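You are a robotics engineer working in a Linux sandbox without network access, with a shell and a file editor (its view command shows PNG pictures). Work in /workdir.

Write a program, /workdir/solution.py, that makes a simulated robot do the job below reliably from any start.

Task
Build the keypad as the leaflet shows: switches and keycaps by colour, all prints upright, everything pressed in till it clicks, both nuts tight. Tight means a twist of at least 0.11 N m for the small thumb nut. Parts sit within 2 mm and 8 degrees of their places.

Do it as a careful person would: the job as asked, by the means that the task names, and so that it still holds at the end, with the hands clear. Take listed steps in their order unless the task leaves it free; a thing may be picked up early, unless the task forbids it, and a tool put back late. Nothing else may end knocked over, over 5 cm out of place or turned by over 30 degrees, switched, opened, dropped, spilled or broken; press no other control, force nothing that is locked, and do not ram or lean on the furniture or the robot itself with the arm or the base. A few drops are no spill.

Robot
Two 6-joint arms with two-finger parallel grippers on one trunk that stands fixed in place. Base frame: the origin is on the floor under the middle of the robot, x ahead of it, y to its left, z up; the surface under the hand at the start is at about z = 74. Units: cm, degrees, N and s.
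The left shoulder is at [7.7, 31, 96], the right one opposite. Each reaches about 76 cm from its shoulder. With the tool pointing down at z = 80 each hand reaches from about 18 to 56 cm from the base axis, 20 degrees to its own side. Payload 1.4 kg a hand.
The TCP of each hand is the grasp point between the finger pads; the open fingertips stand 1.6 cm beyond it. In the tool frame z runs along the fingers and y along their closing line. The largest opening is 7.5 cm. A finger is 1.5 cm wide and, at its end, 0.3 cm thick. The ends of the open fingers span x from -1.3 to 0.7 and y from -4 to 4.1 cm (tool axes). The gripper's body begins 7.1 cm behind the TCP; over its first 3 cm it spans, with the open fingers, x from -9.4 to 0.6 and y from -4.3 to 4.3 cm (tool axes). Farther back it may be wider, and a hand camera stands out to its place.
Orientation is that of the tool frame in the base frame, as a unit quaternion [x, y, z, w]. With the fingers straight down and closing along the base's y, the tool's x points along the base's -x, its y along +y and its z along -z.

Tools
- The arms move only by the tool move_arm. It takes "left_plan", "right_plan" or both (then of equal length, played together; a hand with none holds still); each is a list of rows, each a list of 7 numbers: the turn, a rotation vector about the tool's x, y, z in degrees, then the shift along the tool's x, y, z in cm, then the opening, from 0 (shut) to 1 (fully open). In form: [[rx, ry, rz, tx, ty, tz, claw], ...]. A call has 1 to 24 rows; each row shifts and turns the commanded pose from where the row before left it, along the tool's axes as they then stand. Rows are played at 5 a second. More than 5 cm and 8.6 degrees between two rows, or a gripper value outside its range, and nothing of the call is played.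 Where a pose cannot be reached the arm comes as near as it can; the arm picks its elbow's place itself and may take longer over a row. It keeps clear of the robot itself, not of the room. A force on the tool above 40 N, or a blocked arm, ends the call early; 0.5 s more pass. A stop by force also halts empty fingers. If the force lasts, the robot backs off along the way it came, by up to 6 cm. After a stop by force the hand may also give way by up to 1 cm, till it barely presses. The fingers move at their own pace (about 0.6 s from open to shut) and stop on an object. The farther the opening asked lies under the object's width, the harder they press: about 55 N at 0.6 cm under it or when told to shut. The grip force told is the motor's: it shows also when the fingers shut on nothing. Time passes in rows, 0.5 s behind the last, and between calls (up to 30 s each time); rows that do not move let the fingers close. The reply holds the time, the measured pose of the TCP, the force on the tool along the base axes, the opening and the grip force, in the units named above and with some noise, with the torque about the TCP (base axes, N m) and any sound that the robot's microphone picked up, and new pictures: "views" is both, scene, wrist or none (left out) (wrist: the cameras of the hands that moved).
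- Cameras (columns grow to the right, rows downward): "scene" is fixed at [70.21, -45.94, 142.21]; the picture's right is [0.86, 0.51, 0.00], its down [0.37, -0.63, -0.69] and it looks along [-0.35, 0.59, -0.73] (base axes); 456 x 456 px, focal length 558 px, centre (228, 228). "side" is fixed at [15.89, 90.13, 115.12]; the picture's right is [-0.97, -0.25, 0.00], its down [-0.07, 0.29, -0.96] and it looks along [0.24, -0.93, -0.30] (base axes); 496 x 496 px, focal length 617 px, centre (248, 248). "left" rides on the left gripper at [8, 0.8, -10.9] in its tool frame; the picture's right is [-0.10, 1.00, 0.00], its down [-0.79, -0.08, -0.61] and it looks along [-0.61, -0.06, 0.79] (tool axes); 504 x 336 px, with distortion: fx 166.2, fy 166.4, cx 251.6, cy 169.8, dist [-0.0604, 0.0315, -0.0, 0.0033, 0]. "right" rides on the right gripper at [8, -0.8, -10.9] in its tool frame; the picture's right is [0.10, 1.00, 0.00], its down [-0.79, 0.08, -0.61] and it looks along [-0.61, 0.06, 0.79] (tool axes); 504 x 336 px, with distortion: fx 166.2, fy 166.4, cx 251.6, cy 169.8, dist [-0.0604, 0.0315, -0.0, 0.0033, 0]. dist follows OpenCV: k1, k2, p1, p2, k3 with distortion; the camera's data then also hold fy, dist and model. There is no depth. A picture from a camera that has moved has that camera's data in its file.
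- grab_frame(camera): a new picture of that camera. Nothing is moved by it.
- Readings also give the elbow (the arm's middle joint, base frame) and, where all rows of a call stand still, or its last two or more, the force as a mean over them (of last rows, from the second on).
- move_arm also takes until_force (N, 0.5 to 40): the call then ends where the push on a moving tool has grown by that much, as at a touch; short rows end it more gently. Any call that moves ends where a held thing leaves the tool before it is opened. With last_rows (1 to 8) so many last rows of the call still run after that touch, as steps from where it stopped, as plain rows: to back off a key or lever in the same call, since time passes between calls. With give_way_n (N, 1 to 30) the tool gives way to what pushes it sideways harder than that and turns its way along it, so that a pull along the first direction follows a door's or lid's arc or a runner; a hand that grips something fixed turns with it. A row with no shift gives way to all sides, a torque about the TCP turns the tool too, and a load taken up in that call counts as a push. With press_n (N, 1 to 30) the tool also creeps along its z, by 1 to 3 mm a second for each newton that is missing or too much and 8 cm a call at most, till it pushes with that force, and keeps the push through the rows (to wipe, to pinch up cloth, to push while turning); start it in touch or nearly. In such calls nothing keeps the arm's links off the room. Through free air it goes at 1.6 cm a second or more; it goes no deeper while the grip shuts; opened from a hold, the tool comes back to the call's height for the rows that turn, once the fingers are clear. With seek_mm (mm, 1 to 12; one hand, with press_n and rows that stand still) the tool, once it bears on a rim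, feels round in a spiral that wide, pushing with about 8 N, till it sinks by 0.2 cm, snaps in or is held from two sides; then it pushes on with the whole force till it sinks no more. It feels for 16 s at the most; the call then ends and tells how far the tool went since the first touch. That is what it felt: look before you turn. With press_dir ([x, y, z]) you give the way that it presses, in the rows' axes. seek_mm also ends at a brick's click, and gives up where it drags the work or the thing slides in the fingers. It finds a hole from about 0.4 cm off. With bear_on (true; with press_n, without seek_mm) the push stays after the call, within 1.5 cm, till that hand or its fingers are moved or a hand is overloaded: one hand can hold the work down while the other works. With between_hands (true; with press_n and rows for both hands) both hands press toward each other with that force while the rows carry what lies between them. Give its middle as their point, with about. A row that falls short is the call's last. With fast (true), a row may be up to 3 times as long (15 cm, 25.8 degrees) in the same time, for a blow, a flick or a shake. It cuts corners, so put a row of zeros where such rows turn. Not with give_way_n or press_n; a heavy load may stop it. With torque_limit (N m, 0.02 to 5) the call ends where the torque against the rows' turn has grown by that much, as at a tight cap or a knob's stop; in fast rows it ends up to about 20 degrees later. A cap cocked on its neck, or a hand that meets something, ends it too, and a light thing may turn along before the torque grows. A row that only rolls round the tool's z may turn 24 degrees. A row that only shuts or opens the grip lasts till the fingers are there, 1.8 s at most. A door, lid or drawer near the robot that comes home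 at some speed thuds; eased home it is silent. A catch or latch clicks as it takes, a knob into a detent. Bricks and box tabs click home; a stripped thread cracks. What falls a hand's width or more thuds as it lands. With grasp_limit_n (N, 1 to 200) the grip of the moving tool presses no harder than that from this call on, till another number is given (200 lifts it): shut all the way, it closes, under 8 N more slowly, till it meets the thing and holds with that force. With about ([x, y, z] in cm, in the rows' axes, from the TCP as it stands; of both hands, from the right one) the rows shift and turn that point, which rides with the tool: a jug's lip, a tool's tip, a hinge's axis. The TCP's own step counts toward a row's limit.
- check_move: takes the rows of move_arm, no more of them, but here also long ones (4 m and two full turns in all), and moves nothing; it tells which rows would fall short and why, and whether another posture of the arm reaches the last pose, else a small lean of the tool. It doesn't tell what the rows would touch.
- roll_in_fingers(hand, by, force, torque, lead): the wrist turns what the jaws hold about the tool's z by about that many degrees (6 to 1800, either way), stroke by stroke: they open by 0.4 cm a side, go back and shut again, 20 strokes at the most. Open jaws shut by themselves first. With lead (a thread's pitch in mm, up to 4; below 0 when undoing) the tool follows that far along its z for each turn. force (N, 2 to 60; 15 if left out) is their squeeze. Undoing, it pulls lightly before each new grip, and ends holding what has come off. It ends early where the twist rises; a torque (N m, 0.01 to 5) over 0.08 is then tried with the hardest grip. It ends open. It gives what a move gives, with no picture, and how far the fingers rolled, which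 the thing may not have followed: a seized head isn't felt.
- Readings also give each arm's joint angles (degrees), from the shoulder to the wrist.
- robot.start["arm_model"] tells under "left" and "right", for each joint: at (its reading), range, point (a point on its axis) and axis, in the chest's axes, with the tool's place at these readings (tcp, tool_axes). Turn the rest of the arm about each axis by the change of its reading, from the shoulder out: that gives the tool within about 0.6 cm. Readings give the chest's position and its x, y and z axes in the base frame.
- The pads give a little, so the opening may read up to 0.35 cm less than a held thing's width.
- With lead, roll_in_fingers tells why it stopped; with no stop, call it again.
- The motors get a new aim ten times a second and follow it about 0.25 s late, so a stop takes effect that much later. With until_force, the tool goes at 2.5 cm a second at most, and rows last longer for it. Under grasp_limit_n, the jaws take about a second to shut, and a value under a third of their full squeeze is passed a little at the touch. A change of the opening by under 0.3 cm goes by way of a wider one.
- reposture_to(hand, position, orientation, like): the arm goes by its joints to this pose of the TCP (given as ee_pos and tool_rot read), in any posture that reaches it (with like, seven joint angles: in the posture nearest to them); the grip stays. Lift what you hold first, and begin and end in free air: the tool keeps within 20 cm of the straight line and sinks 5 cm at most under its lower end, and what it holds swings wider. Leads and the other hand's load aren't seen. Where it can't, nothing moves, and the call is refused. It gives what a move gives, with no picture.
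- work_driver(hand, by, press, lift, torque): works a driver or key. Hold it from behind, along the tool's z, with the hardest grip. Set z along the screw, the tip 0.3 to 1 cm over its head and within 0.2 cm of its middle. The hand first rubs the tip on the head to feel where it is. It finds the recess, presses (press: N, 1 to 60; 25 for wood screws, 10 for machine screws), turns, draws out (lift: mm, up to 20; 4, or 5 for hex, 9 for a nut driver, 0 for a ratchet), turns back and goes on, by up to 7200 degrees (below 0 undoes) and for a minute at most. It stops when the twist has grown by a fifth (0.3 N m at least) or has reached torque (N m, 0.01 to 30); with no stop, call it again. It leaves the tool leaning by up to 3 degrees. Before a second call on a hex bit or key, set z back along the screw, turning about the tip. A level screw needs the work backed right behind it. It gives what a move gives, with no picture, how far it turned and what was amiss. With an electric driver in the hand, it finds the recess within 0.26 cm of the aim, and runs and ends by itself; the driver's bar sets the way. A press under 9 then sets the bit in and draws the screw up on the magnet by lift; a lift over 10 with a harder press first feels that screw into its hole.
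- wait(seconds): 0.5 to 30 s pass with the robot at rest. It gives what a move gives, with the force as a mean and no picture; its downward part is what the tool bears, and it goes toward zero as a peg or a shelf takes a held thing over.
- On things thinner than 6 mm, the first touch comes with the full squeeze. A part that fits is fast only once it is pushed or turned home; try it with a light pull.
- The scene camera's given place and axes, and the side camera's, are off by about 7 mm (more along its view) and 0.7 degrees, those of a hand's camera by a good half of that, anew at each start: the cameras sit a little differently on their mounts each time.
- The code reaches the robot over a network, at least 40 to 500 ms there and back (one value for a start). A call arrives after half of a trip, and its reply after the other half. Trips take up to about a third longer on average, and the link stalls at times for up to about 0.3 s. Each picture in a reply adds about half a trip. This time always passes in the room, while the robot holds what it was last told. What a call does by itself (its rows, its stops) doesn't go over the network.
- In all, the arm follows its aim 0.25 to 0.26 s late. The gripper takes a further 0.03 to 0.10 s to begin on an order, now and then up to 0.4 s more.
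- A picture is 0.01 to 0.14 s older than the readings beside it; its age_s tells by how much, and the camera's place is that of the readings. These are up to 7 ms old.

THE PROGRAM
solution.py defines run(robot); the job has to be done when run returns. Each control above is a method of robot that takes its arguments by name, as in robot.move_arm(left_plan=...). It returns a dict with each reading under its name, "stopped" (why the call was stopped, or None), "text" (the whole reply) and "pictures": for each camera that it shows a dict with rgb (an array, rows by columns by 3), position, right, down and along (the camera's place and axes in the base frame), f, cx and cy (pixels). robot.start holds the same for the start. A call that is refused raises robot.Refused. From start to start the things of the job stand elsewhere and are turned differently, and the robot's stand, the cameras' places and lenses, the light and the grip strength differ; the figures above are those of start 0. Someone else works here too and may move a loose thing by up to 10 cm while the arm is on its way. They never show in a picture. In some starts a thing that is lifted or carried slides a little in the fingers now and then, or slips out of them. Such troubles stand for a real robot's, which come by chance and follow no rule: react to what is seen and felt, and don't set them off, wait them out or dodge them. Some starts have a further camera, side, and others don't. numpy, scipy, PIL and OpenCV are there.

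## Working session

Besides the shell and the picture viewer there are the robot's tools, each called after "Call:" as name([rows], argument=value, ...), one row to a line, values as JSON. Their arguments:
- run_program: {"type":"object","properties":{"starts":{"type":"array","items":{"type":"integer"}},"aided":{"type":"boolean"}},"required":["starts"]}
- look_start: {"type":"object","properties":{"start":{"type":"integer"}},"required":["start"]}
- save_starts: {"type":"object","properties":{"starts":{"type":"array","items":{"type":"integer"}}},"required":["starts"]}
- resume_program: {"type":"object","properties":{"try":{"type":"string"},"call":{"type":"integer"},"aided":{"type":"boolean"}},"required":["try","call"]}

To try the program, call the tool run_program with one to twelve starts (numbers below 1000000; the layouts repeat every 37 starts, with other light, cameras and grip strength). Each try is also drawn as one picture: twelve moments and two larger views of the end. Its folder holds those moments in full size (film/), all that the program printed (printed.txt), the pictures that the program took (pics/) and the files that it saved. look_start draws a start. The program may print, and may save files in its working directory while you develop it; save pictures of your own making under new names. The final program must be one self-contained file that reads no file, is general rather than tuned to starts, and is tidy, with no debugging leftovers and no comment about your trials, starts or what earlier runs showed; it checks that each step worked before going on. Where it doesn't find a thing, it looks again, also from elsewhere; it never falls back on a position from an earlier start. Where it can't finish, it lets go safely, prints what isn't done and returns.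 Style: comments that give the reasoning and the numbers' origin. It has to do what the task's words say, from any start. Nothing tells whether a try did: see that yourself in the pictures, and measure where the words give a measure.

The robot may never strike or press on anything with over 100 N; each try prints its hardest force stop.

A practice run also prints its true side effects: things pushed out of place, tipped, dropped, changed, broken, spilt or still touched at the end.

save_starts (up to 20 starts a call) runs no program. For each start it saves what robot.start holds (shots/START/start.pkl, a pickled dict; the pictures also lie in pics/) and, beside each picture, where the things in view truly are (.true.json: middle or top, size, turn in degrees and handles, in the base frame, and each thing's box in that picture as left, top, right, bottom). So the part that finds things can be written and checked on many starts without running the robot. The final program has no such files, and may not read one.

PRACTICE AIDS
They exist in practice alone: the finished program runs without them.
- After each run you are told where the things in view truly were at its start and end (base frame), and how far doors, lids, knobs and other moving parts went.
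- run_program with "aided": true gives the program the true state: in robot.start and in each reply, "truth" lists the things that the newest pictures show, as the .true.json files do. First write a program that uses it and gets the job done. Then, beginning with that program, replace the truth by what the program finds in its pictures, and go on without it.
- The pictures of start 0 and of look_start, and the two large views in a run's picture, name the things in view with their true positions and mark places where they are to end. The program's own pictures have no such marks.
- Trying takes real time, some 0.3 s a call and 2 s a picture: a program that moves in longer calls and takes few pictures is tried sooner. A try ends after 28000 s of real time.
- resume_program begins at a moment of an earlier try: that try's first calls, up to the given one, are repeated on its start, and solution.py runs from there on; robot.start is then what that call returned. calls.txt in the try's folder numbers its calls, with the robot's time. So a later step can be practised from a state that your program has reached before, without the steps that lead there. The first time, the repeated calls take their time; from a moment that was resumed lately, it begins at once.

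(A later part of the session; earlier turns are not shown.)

```bash
cd /workdir && cat build.sh && cat exp/scn_back.py && ls runs | tail -15 && wc solution.py && diff -r src old/src_039 | head -150
```

```text
#!/bin/bash
# dev build: ./build.sh [extra files]; final build: ./build.sh final
cd /workdir
if [ "$1" = final ]; then cat $(ls src/*.py | LC_ALL=C sort) | grep -v '#D$' > solution.py
else cat $(ls src/*.py | LC_ALL=C sort) exp/dbg.py exp/dev.py "$@" > solution.py; fi
python -m py_compile solution.py
LIMIT=760
def tell(job,name):
    T=job.arms[0].robot.truth or []; r=[(t['name'],t['centre'],t['tilt']) for t in T if name in t['name']]; say('TRUE',r); print('  true',r)
def invert(s): return Stray(s.kind,s.colour,s.pose*s.lie*Pose([0,0,1.07],about_x(180)))
def get(job,kind,colour):
    for _ in range(6):
        with job.trying():
            t=job.find(kind,colour,job.pad.pose.p); print('found',t.name,t.pose.p.round(1),clock(job)); return t
def build(job):
    job.survey(); print('missing',job.missing(),[t.name for t in job.world.things if not t.sure])
    if START==505855:
        get(job,'switch','white'); get(job,'cap','white')
    colour={505855:'yellow',462731:'orange',783610:'orange',65488:'green',296868:'white'}[START]
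    t=get(job,'cap',colour); job.dropped.add(t.name); job.verify(t); print('upright cap passed')
    job.world.drop(t); job.right(invert(Stray('cap',colour,t.pose)))
    s=job.examine(Thing('cap',Pose(),colour),np.r_[job.clues[0][:2],TABLE]) or job.spot_stray('cap',colour,job.search(job.clues[0]))
    print('after first turn',s and round(s.lie.tilt)); tell(job,colour+' keycap')
    if s and 60<s.lie.tilt<125: job.right(invert(s))
    job.view(job.clues[0]); tell(job,colour+' keycap')
    t=get(job,'cap',colour); job.view(t.pose.p); tell(job,colour+' keycap')
Job.build=build
wrap_up=lambda job:dump(job)
038_start1046
038_start1047
038_start1048
039_start103766
039_start239098
039_start296868
039_start380307
039_start462731
039_start505855
039_start65488
039_start670139
039_start752585
039_start783610
039_start909946
039_start990818
  2774  18543 150477 solution.py
diff -r src/fab_stray.py old/src_039/fab_stray.py
69,83d68
< def turned_over(shots, cap, pose, known):
<     """The pose of a cap that seems to stand, turned over if it lies on its back. The two outlines differ by
<     less than the cameras' places are known, so each picture is fitted by itself. The back then scores
<     about 0.04 more than the print if it is up, and 0.1 less if not."""
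<     guesses, leads = [pose * Pose([0, 0, 1.07], about_x(180)), *[pose * Pose(R=about_z(90 * k)) for k in range(4)]], []
<     for shot in shots:
<         if shot.clear(shot.project(pose.p + UP), 8):
<             cutout = Cutout(shot, pose.p + 0.7 * UP, 2.2, known)
<             fits = [Fit([shot], cap.shape, guess, [0.01, 0.01, 0.2, 0.4, 0.4, 0.05], 4.5) for guess in guesses]
<             back, *prints = [cutout.gain(cap, fit.pose) * fit.share ** 0.5 for fit in fits]
<             leads.append(back - max(prints))
<     say('  leads', np.round(leads, 2))  #D
<     return guesses[0] if leads and np.median(leads) > -0.02 else pose
< 
< 
diff -r src/h_bench.py old/src_039/h_bench.py
230,233c230
<         known = self.scenery(but=thing)
<         score, pose = fit_stray(shots, thing, foot, known)
<         if thing.kind == 'cap' and pose and pose.tilt < 30 and pose.p[2] < TABLE + 0.5:
<             pose = turned_over(shots, thing, standing(*pose.p[:2], pose.yaw), known)
---
>         score, pose = fit_stray(shots, thing, foot, self.scenery(but=thing))
diff -r src/i_carry.py old/src_039/i_carry.py
105,106d104
<         if thing.kind == 'cap' and thing.name in self.dropped:
<             thing.sure = False      # it may be on its back, which is worth another look before each try
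279,287d276
<     def forget_twin(self, kind, colour):
<         """From afar a switch and the cap of its colour can pass for each other. So while one of them
<         is missing, the other has to be found anew, unless it is beyond doubt."""
<         for thing in list(self.world.things):
<             if {thing.kind, kind} == {'switch', 'cap'} and thing.colour == colour and not thing.sure \
<                     and (kind, colour) in self.missing():
<                 self.world.drop(thing)
<                 self.clues.insert(0, thing.pose.p)
< 
293d281
<         self.forget_twin(kind, colour)
307d294
<                 self.forget_twin(kind, colour)
```

```bash
cd /workdir && ./build.sh exp/scn_back.py && grep -n "LIMIT" solution.py exp/dbg.py exp/dev.py | head
```

```text
solution.py:2705:LIMIT=4200
solution.py:2714:            if time.time()-T0>LIMIT: raise TimeUp()
solution.py:2753:LIMIT=760
exp/dev.py:1:LIMIT=4200
exp/dev.py:10:            if time.time()-T0>LIMIT: raise TimeUp()
```

Call:
run_program(starts=[505855,462731,783610,65488,296868], aided=true)

```text
start 505855: the program ran to its end; ended at 490 s after 282 calls; force stops 0; side effects: none; picture: runs/040_start505855/film.png
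truly, at the start (base frame, cm): keypad base middle [41.4, 4.3, 75.7], turned -87.0 degrees; keypad circuit board middle [24.7, 1.8, 76.2], turned -118.0 degrees; switch plate middle [33.4, -15.6, 75.4], turned -20.0 degrees; small thumb nut middle [55.8, 18.7, 74.5], turned 94.0 degrees; black knob middle [56.8, 25.2, 74.7], turned -171.0 degrees; small thumb nut middle [56.9, -17.0, 74.5], turned -64.0 degrees; black knob middle [53.9, 3.8, 74.7], turned -172.0 degrees; blue display module middle [58.1, -3.8, 74.6], turned 145.0 degrees; purple controller module middle [52.1, -1.4, 74.8], turned -144.0 degrees; blue key switch middle [52.6, 22.7, 74.8], turned 138.0 degrees; blue keycap middle [51.2, -7.7, 74.5], turned -50.0 degrees; green key switch middle [37.2, 19.3, 74.8], turned 95.0 degrees; green keycap middle [34.7, -10.0, 74.5], turned -79.0 degrees; yellow key switch middle [50.1, 13.9, 74.8], turned 116.0 degrees; yellow keycap middle [35.6, -6.2, 74.5], turned 81.0 degrees; orange key switch middle [44.3, 16.7, 74.8], turned -110.0 degrees
truly, at the end (base frame, cm): keypad base middle [41.4, 4.3, 75.7], turned -87.0 degrees; keypad circuit board middle [24.7, 1.8, 76.2], turned -118.0 degrees; switch plate middle [33.4, -15.6, 75.4], turned -20.0 degrees; small thumb nut middle [55.8, 18.7, 74.5], turned 94.0 degrees; black knob middle [56.8, 25.2, 74.7], turned -171.0 degrees; small thumb nut middle [56.9, -17.0, 74.5], turned -64.0 degrees; black knob middle [53.9, 3.8, 74.7], turned -172.0 degrees; blue display module middle [58.1, -3.8, 74.6], turned 145.0 degrees; purple controller module middle [52.1, -1.4, 74.8], turned -144.0 degrees; blue key switch middle [52.6, 22.7, 74.8], turned 138.0 degrees; blue keycap middle [51.2, -7.7, 74.5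], turned -50.0 degrees; green key switch middle [37.2, 19.3, 74.8], turned 95.0 degrees; green keycap middle [34.7, -10.0, 74.5], turned -79.0 degrees; yellow key switch middle [50.1, 13.9, 74.8], turned 116.0 degrees; yellow keycap middle [35.6, -6.2, 74.5], turned 81.0 degrees; orange key switch middle [44.3, 16.7, 74.8], turned -110.0 degrees
missing [('switch', 'white')] ['white cap']
found white switch [49.9  7.3 74. ] [n 46 t 101 real 137 cpu 23 loose 0]
Not finished: the white cap is nowhere to be seen. Still to do: green board, white plate, brass nut, brass nut, navy display, purple controller, blue switch, green switch, yellow switch, orange switch, red switch, white switch, blue cap, green cap, yellow cap, orange cap, red cap, white cap, black knob, black knob

start 462731: the program ran to its end; ended at 561 s after 302 calls; force stops 0; side effects: none; picture: runs/040_start462731/film.png
truly, at the start (base frame, cm): keypad base middle [46.0, 7.8, 75.7], turned -90.0 degrees; keypad circuit board middle [32.4, 16.5, 76.2], turned 92.0 degrees; switch plate middle [44.3, -9.6, 75.2], turned 153.0 degrees; small thumb nut middle [61.5, 13.1, 74.5], turned 90.0 degrees; black knob middle [52.4, 10.6, 74.7], turned -155.0 degrees; small thumb nut middle [62.0, -6.6, 74.5], turned -4.0 degrees; black knob middle [62.3, 26.9, 74.7], turned -77.0 degrees; blue display module middle [57.5, 20.9, 74.6], turned -174.0 degrees; purple controller module middle [59.6, 8.0, 74.8], turned -19.0 degrees; blue key switch middle [45.8, 30.2, 74.8], turned -49.0 degrees; blue keycap middle [54.1, 2.9, 74.5], turned -100.0 degrees; green key switch middle [40.7, 22.4, 74.8], turned -97.0 degrees; green keycap middle [52.2, -7.7, 74.5], turned -88.0 degrees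; yellow key switch middle [56.2, 26.5, 74.8], turned -57.0 degrees; yellow keycap middle [56.3, -5.7, 74.5], turned 64.0 degrees; orange key switch middle [53.7, 15.1, 74.8], turned 120.0 degrees
truly, at the end (base frame, cm): keypad base middle [46.0, 7.8, 75.7], turned -90.0 degrees; keypad circuit board middle [32.4, 16.5, 76.2], turned 92.0 degrees; switch plate middle [44.3, -9.6, 75.2], turned 153.0 degrees; small thumb nut middle [61.5, 13.1, 74.5], turned 90.0 degrees; black knob middle [52.4, 10.6, 74.7], turned -155.0 degrees; small thumb nut middle [62.0, -6.6, 74.5], turned -4.0 degrees; black knob middle [62.3, 26.9, 74.7], turned -77.0 degrees; blue display module middle [57.5, 20.9, 74.6], turned -174.0 degrees; purple controller module middle [59.6, 8.0, 74.8], turned -19.0 degrees; blue key switch middle [45.8, 30.2, 74.8], turned -49.0 degrees; blue keycap middle [54.1, 2.9, 74.5], turned -100.0 degrees; green key switch middle [40.7, 22.4, 74.8], turned -97.0 degrees; green keycap middle [52.2, -7.7, 74.5], turned -88.0 degrees; yellow key switch middle [56.2, 26.5, 74.8], turned -57.0 degrees; yellow keycap middle [56.3, -5.7, 74.5], turned 64.0 degrees; orange key switch middle [53.7, 15.1, 74.8], turned 120.0 degrees
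missing [('cap', 'red')] ['knob']
found orange cap [58.3 -8.5 74. ] [n 33 t 73 real 101 cpu 18 loose 0]
upright cap passed
after first turn 102
  true []
  true []
Trying again: the orange cap had fallen.
Trying again: the orange cap had fallen.
Trying again: the orange cap had fallen.
Trying again: the orange cap had fallen.
Trying again: the orange cap had fallen.
Trying again: the orange cap had fallen.
CRASH AttributeError("'NoneType' object has no attribute 'pose'")

start 783610: the program ran to its end; ended at 292 s after 181 calls; force stops 0; side effects: none; picture: runs/040_start783610/film.png
truly, at the start (base frame, cm): keypad base middle [36.0, -2.2, 75.7], turned -90.0 degrees; keypad circuit board middle [20.6, -0.4, 76.2], turned 117.0 degrees; switch plate middle [42.9, -18.1, 75.1], turned 170.0 degrees; small thumb nut middle [42.0, 16.9, 74.5], turned -145.0 degrees; black knob middle [42.8, 4.6, 74.7], turned -126.0 degrees; black knob middle [48.8, 17.0, 74.7], turned -76.0 degrees; blue display module middle [43.5, -0.8, 74.6], turned 121.0 degrees; purple controller module middle [51.7, -6.0, 74.8], turned -177.0 degrees; blue key switch middle [30.5, 18.5, 74.8], turned -2.0 degrees; blue keycap middle [42.4, -10.9, 74.5], turned 118.0 degrees; green key switch middle [37.6, 16.1, 74.8], turned -45.0 degrees; green keycap middle [30.3, -16.2, 74.5], turned -59.0 degrees; yellow key switch middle [37.0, 19.9, 74.8], turned 143.0 degrees; yellow keycap middle [27.3, -0.9, 74.5], turned 70.0 degrees; orange key switch middle [47.2, 4.8, 74.8], turned 35.0 degrees; orange keycap middle [51.0, -11.1, 74.5], turned -93.0 degrees
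truly, at the end (base frame, cm): keypad base middle [36.0, -2.2, 75.7], turned -90.0 degrees; keypad circuit board middle [20.6, -0.4, 76.2], turned 117.0 degrees; switch plate middle [43.1, -19.0, 75.0], turned 178.0 degrees; small thumb nut middle [42.0, 16.9, 74.5], turned -145.0 degrees; black knob middle [42.8, 4.6, 74.7], turned -126.0 degrees; small thumb nut middle [46.1, -17.4, 74.7], turned -100.0 degrees; black knob middle [48.8, 17.0, 74.7], turned -76.0 degrees; blue display module middle [43.5, -0.8, 74.6], turned 121.0 degrees; purple controller module middle [51.7, -6.0, 74.8], turned -177.0 degrees; blue key switch middle [30.5, 18.5, 74.8], turned -2.0 degrees; blue keycap middle [42.4, -10.9, 74.5], turned 118.0 degrees; green key switch middle [37.6, 16.1, 74.8], turned -45.0 degrees; green keycap middle [30.3, -16.2, 74.5], turned -59.0 degrees; yellow key switch middle [37.0, 19.9, 74.8], turned 143.0 degrees; yellow keycap middle [27.3, -0.9, 74.5], turned 70.0 degrees; orange key switch middle [47.2, 4.8, 74.8], turned 35.0 degrees
missing [('nut', 'brass')] ['nut']
found orange cap [ 49.8 -13.7  74. ] [n 33 t 61 real 99 cpu 19 loose 0]
upright cap passed
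after first turn 91
  true []
  true []
Trying again: the orange cap had fallen.
Trying again: the orange cap had fallen.
found orange cap [ 45.1 -14.8  74. ] [n 177 t 284 real 364 cpu 44 loose 0]
  true []
The keypad is built: all catches hold and both nuts are tight.

start 65488: the program ran to its end; ended at 122 s after 59 calls; force stops 0; side effects: none; picture: runs/040_start65488/film.png
truly, at the start (base frame, cm): keypad base middle [44.1, 3.7, 75.7], turned -94.0 degrees; keypad circuit board middle [31.7, 14.8, 76.2], turned -78.0 degrees; switch plate middle [43.4, -10.4, 74.9], turned -179.0 degrees; small thumb nut middle [54.3, 14.0, 74.5], turned -61.0 degrees; black knob middle [56.8, 5.2, 74.7], turned -50.0 degrees; small thumb nut middle [62.4, -13.1, 74.5], turned 169.0 degrees; black knob middle [57.1, -1.0, 74.7], turned 172.0 degrees; blue display module middle [56.4, 23.8, 74.6], turned -54.0 degrees; purple controller module middle [63.6, 14.0, 74.8], turned -172.0 degrees; blue key switch middle [59.8, 18.2, 74.8], turned -106.0 degrees; blue keycap middle [52.7, 4.0, 74.5], turned -161.0 degrees; green key switch middle [41.2, 16.9, 74.8], turned -111.0 degrees; green keycap middle [53.7, -11.3, 74.5], turned -120.0 degrees; yellow key switch middle [48.4, 20.9, 74.8], turned -160.0 degrees; yellow keycap middle [49.2, -11.6, 74.5], turned 129.0 degrees; orange key switch middle [44.7, 16.7, 74.8], turned -81.0 degrees
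truly, at the end (base frame, cm): keypad base middle [44.1, 3.7, 75.7], turned -94.0 degrees; keypad circuit board middle [31.7, 14.8, 76.2], turned -78.0 degrees; switch plate middle [41.5, -11.4, 74.9], turned 167.0 degrees; small thumb nut middle [54.3, 14.0, 74.5], turned -61.0 degrees; black knob middle [56.8, 5.2, 74.7], turned -50.0 degrees; small thumb nut middle [62.4, -13.1, 74.5], turned 169.0 degrees; black knob middle [57.1, -1.0, 74.7], turned 172.0 degrees; blue display module middle [56.4, 23.8, 74.6], turned -54.0 degrees; purple controller module middle [63.6, 14.0, 74.8], turned -172.0 degrees; blue key switch middle [59.8, 18.2, 74.8], turned -106.0 degrees; blue keycap middle [52.7, 4.0, 74.5], turned -161.0 degrees; green key switch middle [41.2, 16.9, 74.8], turned -111.0 degrees; green keycap middle [57.9, -11.4, 74.5], turned -120.0 degrees; yellow key switch middle [48.4, 20.9, 74.8], turned -160.0 degrees; orange key switch middle [44.7, 16.7, 74.8], turned -81.0 degrees; orange keycap middle [55.3, -16.2, 74.5], turned -64.0 degrees
missing [('cap', 'yellow')] []
found green cap [ 53.3 -11.7  74. ] [n 33 t 65 real 100 cpu 18 loose 0]
upright cap passed
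Not finished: the jaws did not close on the green cap as they should. Still to do: green board, white plate, brass nut, brass nut, navy display, purple controller, blue switch, green switch, yellow switch, orange switch, red switch, white switch, blue cap, green cap, yellow cap, orange cap, red cap, white cap, black knob, black knob

start 296868: the program ran to its end; ended at 348 s after 198 calls; force stops 0; side effects: none; picture: runs/040_start296868/film.png
truly, at the start (base frame, cm): keypad base middle [39.8, 8.7, 75.7], turned -102.0 degrees; keypad circuit board middle [28.6, 14.8, 76.2], turned -90.0 degrees; switch plate middle [50.8, -9.3, 74.2], turned 173.0 degrees; small thumb nut middle [57.3, 29.9, 74.5], turned -123.0 degrees; black knob middle [44.7, 25.9, 74.7], turned -46.0 degrees; small thumb nut middle [53.1, -5.8, 74.5], turned -72.0 degrees; black knob middle [47.1, 18.9, 74.7], turned -14.0 degrees; blue display module middle [54.8, 6.1, 74.6], turned 97.0 degrees; purple controller module middle [51.1, 15.0, 74.8], turned -179.0 degrees; blue key switch middle [31.6, 26.1, 74.8], turned 128.0 degrees; blue keycap middle [48.1, 4.6, 74.5], turned -72.0 degrees; green key switch middle [37.2, 23.0, 74.8], turned -129.0 degrees; green keycap middle [40.2, -5.8, 74.5], turned -4.0 degrees; yellow key switch middle [53.5, 29.4, 74.8], turned -30.0 degrees; yellow keycap middle [35.7, -6.6, 74.5], turned 140.0 degrees; orange key switch middle [43.0, 21.5, 74.8], turned -87.0 degrees
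truly, at the end (base frame, cm): keypad base middle [39.8, 8.7, 75.7], turned -102.0 degrees; keypad circuit board middle [28.6, 14.8, 76.2], turned -90.0 degrees; switch plate middle [50.8, -9.3, 74.2], turned 173.0 degrees; small thumb nut middle [57.3, 29.9, 74.5], turned -123.0 degrees; black knob middle [44.7, 25.9, 74.7], turned -46.0 degrees; small thumb nut middle [53.1, -5.8, 74.5], turned -72.0 degrees; black knob middle [47.1, 18.9, 74.7], turned -14.0 degrees; blue display module middle [54.8, 6.1, 74.6], turned 97.0 degrees; purple controller module middle [51.1, 15.0, 74.8], turned -179.0 degrees; blue key switch middle [31.6, 26.1, 74.8], turned 128.0 degrees; blue keycap middle [48.1, 4.6, 74.5], turned -72.0 degrees; green key switch middle [37.2, 23.0, 74.8], turned -129.0 degrees; green keycap middle [40.2, -5.8, 74.5], turned -4.0 degrees; yellow key switch middle [53.5, 29.4, 74.8], turned -30.0 degrees; yellow keycap middle [35.7, -6.6, 74.5], turned 140.0 degrees; orange key switch middle [43.0, 21.5, 74.8], turned -87.0 degrees
missing [('switch', 'white')] ['red switch', 'nut', 'nut']
found white cap [22.2 -6.6 74. ] [n 33 t 66 real 81 cpu 16 loose 0]
upright cap passed
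after first turn 107
  true []
  true []
Trying again: the white cap had fallen.
found white cap [49.2 24.8 74. ] [n 194 t 340 real 382 cpu 46 loose 0]
  true []
The keypad is built: all catches hold and both nuts are tight.
```

```bash
cd /workdir && ./build.sh final && cp solution.py old/solution_040_final.py && for s in 505855 462731; do echo == $s; tail -n 150 runs/040_start$s/log.txt | cut -c1-220 | tail -n 110; done
```

```text
== 505855
  adopt plate [33.45 -15.45 75.35 yaw -19.3 tilt 2.1]
  adopt board [24.63 1.85 75.38 yaw -116.9 tilt 4.7]
  adopt base [41.38 4.66 74.12 yaw -86.8 tilt 0.2]
  adopt white cap [49.80 7.04 74.00 yaw 24.3 tilt 0.0] 0.62
  missing [('switch', 'white')]
  refit base 0.62 54 -> 0.77 69 [-0.09 -0.08  0.  ]
  search switch white [50.11  7.24 74.02] 0
  adopt white cap [67.97 -14.72 74.00 yaw -27.8 tilt 0.0] 0.78
  stray? white switch 0.00 None
  search switch white [30.  8.] 0
  adopt white switch [49.94 7.27 74.00 yaw 14.3 tilt 0.0] 1.14
  search cap white [ 67.97 -14.72  74.  ] 0
  stray? white cap 0.00 None
  search cap white [50.11  7.24 74.02] 0
  adopt white cap [67.51 -14.35 74.00 yaw -28.1 tilt 0.0] 0.78
  NOT THERE white cap [67.51 -14.35 74.00 yaw -28.1 tilt 0.0] {'plate': (0.0, 0), 'board': (0.0, 0), 'base': (0.0, 0)}
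  stray? white cap 0.00 None
  search cap white [30.  8.] 0
  stray? white cap 0.09 [26.37 -17.11 74.95 yaw 151.1 tilt 87.3]
  search cap white [48.  8.] 0
  adopt white cap [65.23 -12.94 74.00 yaw 62.2 tilt 0.0] 0.74
  NOT THERE white cap [65.23 -12.94 74.00 yaw 62.2 tilt 0.0] {'plate': (0.0, 0), 'board': (0.0, 0), 'base': (0.0, 0)}
  stray? white cap 0.00 None
  search cap white [62.  8.] 0
  adopt white cap [68.47 -16.20 74.00 yaw -36.8 tilt 0.0] 0.59
  NOT THERE white cap [68.47 -16.20 74.00 yaw -36.8 tilt 0.0] {'plate': (0.0, 0), 'board': (0.0, 0), 'base': (0.0, 0)}
  stray? white cap 0.00 None
  search cap white [62. 26.] 0
  stray? white cap 0.00 None
  search cap white [48. 26.] 0
  stray? white cap 0.00 None
  search cap white [30. 26.] 0
  stray? white cap 0.00 None
  search cap white [ 62. -26.] 0
  stray? white cap 0.53 [48.44 -21.83 74.88 yaw 104.3 tilt 95.2]
  stray! white cap 0.17 [50.11 -22.01 74.77 yaw 14.3 tilt 98.0] [n 127 t 244 real 302 cpu 41 loose 0]
  search cap white [ 48. -26.] 0
  stray? white cap 0.27 [51.41 -32.05 74.84 yaw -94.8 tilt 109.7]
  search cap white [ 30. -26.] 0
  stray? white cap 0.33 [58.38 -29.91 74.00 yaw 27.1 tilt 29.3]
  search cap white [30. -8.] 0
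  stray? white cap 0.00 None
  search cap white [48. -8.] 0
  stray? white cap 0.44 [55.90 -23.82 74.00 yaw -9.3 tilt 3.4]
  leads [-0.02  0.04 -0.  ]
  stray! white cap 0.17 [55.27 -23.92 75.07 yaw 18.6 tilt 180.0] [n 160 t 294 real 358 cpu 51 loose 0]
  search cap white [62. -8.] 0
  stray? white cap 0.00 None
  search cap white [30.  8.] 50
  stray? white cap 0.00 None
  search cap white [48.  8.] 50
  stray? white cap 0.00 None
  search cap white [62.  8.] 50
  refit white switch 0.65 36 -> 0.78 43 [-0.02  0.33  0.01]
  adopt white cap [65.53 -14.19 74.00 yaw 47.1 tilt 0.0] 0.73
  NOT THERE white cap [65.53 -14.19 74.00 yaw 47.1 tilt 0.0] {'plate': (0.0, 0), 'board': (0.0, 0), 'base': (0.0, 0)}
  stray? white cap 0.00 None
  search cap white [62. 26.] 50
  stray? white cap 0.00 None
  search cap white [48. 26.] 50
  stray? white cap 0.00 None
  search cap white [30. 26.] 50
  stray? white cap 0.00 None
  search cap white [ 62. -26.] 50
  stray? white cap 0.55 [47.34 -31.86 74.89 yaw 85.6 tilt 103.4]
  stray! white cap 0.11 [49.53 -32.23 74.75 yaw -72.1 tilt 85.5] [n 224 t 401 real 470 cpu 67 loose 0]
  search cap white [ 48. -26.] 50
  stray? white cap 0.00 None
  search cap white [ 30. -26.] 50
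  stray? white cap 0.61 [51.19 -32.31 73.98 yaw 2.0 tilt 1.2]
  refit base 0.00 0 -> 0.53 9 [ 0.01 -0.46 -0.  ]
  stray! white cap 0.14 [49.82 -32.45 74.86 yaw 105.1 tilt 73.6] [n 245 t 432 real 507 cpu 74 loose 0]
  search cap white [30. -8.] 50
  stray? white cap 0.23 [38.50 -14.74 74.96 yaw 75.3 tilt 48.5]
  search cap white [48. -8.] 50
  stray? white cap 0.72 [51.14 -26.90 74.91 yaw -90.8 tilt 109.5]
  leads [ 0.02 -0.01 -0.11]
  stray! white cap 0.11 [50.27 -27.17 75.07 yaw 1.4 tilt 180.0] [n 266 t 465 real 546 cpu 79 loose 0]
  search cap white [62. -8.] 50
  stray? white cap 0.88 [47.18 -23.80 74.89 yaw 94.8 tilt 101.6]
  stray! white cap 0.11 [49.51 -22.86 74.80 yaw -74.0 tilt 84.6] [n 281 t 487 real 570 cpu 83 loose 0]
== 462731
  adopt plate [44.39 -9.40 75.33 yaw 154.3 tilt 6.6]
  adopt board [32.16 16.75 75.06 yaw 92.9 tilt 3.8]
  adopt base [45.87 8.24 74.05 yaw -89.2 tilt 0.4]
  adopt knob [61.87 27.57 74.00 yaw 0.0 tilt 0.0] 0.49
  missing [('cap', 'red')]
  identify orange cap -> orange cap 1.07 votes [1.67 1.47 1.89 1.46]
  refit white cap 0.54 7 -> 0.94 16 [0.04 0.6  0.01]
  leads [-0.07 -0.05 -0.1 ]
  stray! orange cap 0.96 [58.38 -8.44 74.00 yaw 14.2 tilt 0.0] [n 45 t 110 real 135 cpu 20 loose 0]
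  right orange cap cost 5.27 right 90 0.25 39 -32 tilt 180.00 -> 109.00
  lowered 0 [ 0.09 -0.43  0.1 ] [0.11 0.03 0.08]
  grip 1.69 off [-0.15 -0.    0.02] F [0.7 0.4 0. ]
  set down [37.96 -14.84 74.51 yaw 59.7 tilt 69.7] [n 57 t 134 real 166 cpu 23 loose 0]
  stray! orange cap 0.95 [37.86 -14.69 74.86 yaw -119.9 tilt 102.2] [n 69 t 155 real 190 cpu 25 loose 0]
TRUE []
  right orange cap cost 20.57 right 180 0.25 8 39 tilt 77.82 -> 46.82
  refit white cap 0.60 6 -> 1.00 12 [0.39 0.07 0.  ]
  lowered 0 [0.06 0.14 0.03] [ 0.12  0.11 -0.06]
  grip 1.73 off [-0.04  0.16  0.07] F [-3.1 -0.5  5. ]
  set down [36.97 -13.16 74.02 yaw -179.9 tilt 30.0] [n 81 t 177 real 224 cpu 27 loose 0]
TRUE []
  search cap orange [ 36.97 -13.16  74.32] 0
  adopt orange cap [35.95 -13.21 74.00 yaw 88.2 tilt 0.0] 0.97
  identify orange cap -> orange cap 0.96 votes [1.26 1.18 1.26 1.18]
  stray! orange cap 0.93 [35.86 -13.32 75.02 yaw 0.6 tilt 173.7] [n 105 t 215 real 269 cpu 31 loose 0]
  right orange cap cost 5.45 right 180 0.25 39 -32 tilt 173.73 -> 103.78
  lowered 0 [ 0.3  -0.34  0.05] [0.14 0.11 0.12]
  lowered 1 [ 0.1  -0.11 -0.03] [-0.    0.04 -0.  ]
  grip 1.69 off [-0.    0.04  0.  ] F [-1.4  0.1  2.3]
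  set down [37.88 -14.78 74.49 yaw -31.1 tilt 69.6] [n 120 t 244 real 305 cpu 34 loose 0]
  TROUBLE the orange cap had fallen [n 123 t 248 real 310 cpu 34 loose 0]
  search cap orange [ 37.88 -14.78  74.6 ] 0
  stray? orange cap 0.94 [37.04 -14.26 74.88 yaw 60.0 tilt 103.1]
  stray! orange cap 0.96 [37.01 -14.28 74.94 yaw 60.5 tilt 103.8] [n 139 t 276 real 341 cpu 38 loose 0]
  right orange cap cost 43.58 right 0 0.25 8 39 tilt 103.82 -> 72.82
  lowered 0 [ 0.14 -0.32  0.03] [0.1  0.1  0.04]
  grip 1.73 off [-0.05  0.14 -0.03] F [-1.4  0.3  4.7]
  set down [38.78 -13.03 74.10 yaw 0.1 tilt 29.9] [n 151 t 298 real 363 cpu 40 loose 0]
  TROUBLE the orange cap had fallen [n 154 t 303 real 367 cpu 40 loose 0]
  search cap orange [ 38.78 -13.03  74.32] 0
  stray? orange cap 0.92 [38.38 -13.23 74.92 yaw 88.2 tilt 101.1]
  stray! orange cap 0.95 [38.37 -13.24 74.91 yaw 88.6 tilt 103.6] [n 170 t 331 real 394 cpu 43 loose 0]
  right orange cap cost 22.49 right 0 0.75 -16 39 tilt 103.63 -> 48.63
  refit white cap 0.00 0 -> 1.00 7 [ 0.08  0.17 -0.  ]
  lowered 0 [-0.02 -0.24  0.1 ] [ 0.08  0.05 -0.05]
  grip 1.69 off [-0.1   0.05  0.03] F [-1.3 -1.2  0. ]
  set down [39.41 -13.29 74.32 yaw 0.8 tilt 53.6] [n 182 t 355 real 421 cpu 45 loose 0]
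  TROUBLE the orange cap had fallen [n 185 t 360 real 424 cpu 45 loose 0]
  search cap orange [ 39.41 -13.29  74.58] 0
  stray? orange cap 0.95 [38.94 -13.36 74.90 yaw 91.4 tilt 102.4]
  refit base 0.00 0 -> 0.78 7 [-0.09 -0.01  0.01]
  stray! orange cap 0.96 [38.94 -13.35 74.90 yaw 89.4 tilt 104.5] [n 201 t 387 real 452 cpu 49 loose 0]
  right orange cap cost 24.89 right 0 0.75 -24 39 tilt 104.51 -> 41.51
  lowered 0 [ 0.18 -0.76 -0.11] [0.3  0.1  0.71]
  lowered 1 [-0.1   0.33  0.05] [-0.12 -0.03 -0.23]
  grip 1.69 off [ 0.03 -0.04  0.26] F [-0.6  0.7  0.9]
  set down [39.66 -13.18 74.41 yaw 0.4 tilt 61.9] [n 218 t 417 real 486 cpu 51 loose 0]
  TROUBLE the orange cap had fallen [n 221 t 422 real 492 cpu 51 loose 0]
  search cap orange [ 39.66 -13.18  74.65] 0
  adopt orange cap [38.56 -13.12 74.00 yaw 0.2 tilt 0.0] 1.04
  refit base 0.69 11 -> 0.82 14 [0.01 0.   0.  ]
  identify orange cap -> orange cap 1.11 votes [1.88 1.56 1.92 1.58]
  leads [ 0.07 -0.08 -0.02]
  stray! orange cap 0.95 [38.59 -13.12 75.07 yaw 91.6 tilt 180.0] [n 240 t 453 real 523 cpu 55 loose 0]
  right orange cap cost 5.27 left 270 0.25 39 -32 tilt 180.00 -> 109.00
  lowered 0 [-0.59 -0.43  0.01] [ 0.32 -0.22  0.15]
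  lowered 1 [-0.33 -0.47  0.11] [ 0.24 -0.12 -0.05]
  lowered 2 [-0.1   0.04 -0.15] [ 0.01 -0.05 -0.15]
  grip 1.69 off [0.05 0.01 0.15] F [-0.9  0.1 -0.3]
  set down [39.29 10.92 75.11 yaw 0.3 tilt 70.1] [n 265 t 493 real 563 cpu 58 loose 0]
  TROUBLE the orange cap had fallen [n 268 t 498 real 567 cpu 58 loose 0]
  search cap orange [39.29 10.92 74.68] 0
  stray? orange cap 0.89 [39.35 10.20 75.08 yaw -0.4 tilt 108.3]
  stray! orange cap 0.92 [39.35 10.21 74.97 yaw 0.3 tilt 103.8] [n 284 t 526 real 593 cpu 61 loose 0]
  right orange cap cost 10.21 left 0 0.25 -32 39 tilt 103.81 -> 32.81
  lowered 0 [-0.21  0.07  0.21] [ 0.01 -0.05 -0.06]
  grip 1.69 off [-0.08  0.    0.02] F [-0.4  1.4 -0.6]
  set down [39.26 11.07 74.33 yaw -2.4 tilt 69.8] [n 297 t 551 real 621 cpu 63 loose 0]
  TROUBLE the orange cap had fallen [n 300 t 556 real 625 cpu 63 loose 0]
CRASH Traceback (most recent call last):
  File "solution.py", line 2675, in run
    job.build()
    ~~~~~~~~~^^
  File "solution.py", line 2772, in build
    t=get(job,'cap',colour); job.view(t.pose.p); tell(job,colour+' keycap')
                                      ^^^^^^
AttributeError: 'NoneType' object has no attribute 'pose'
```

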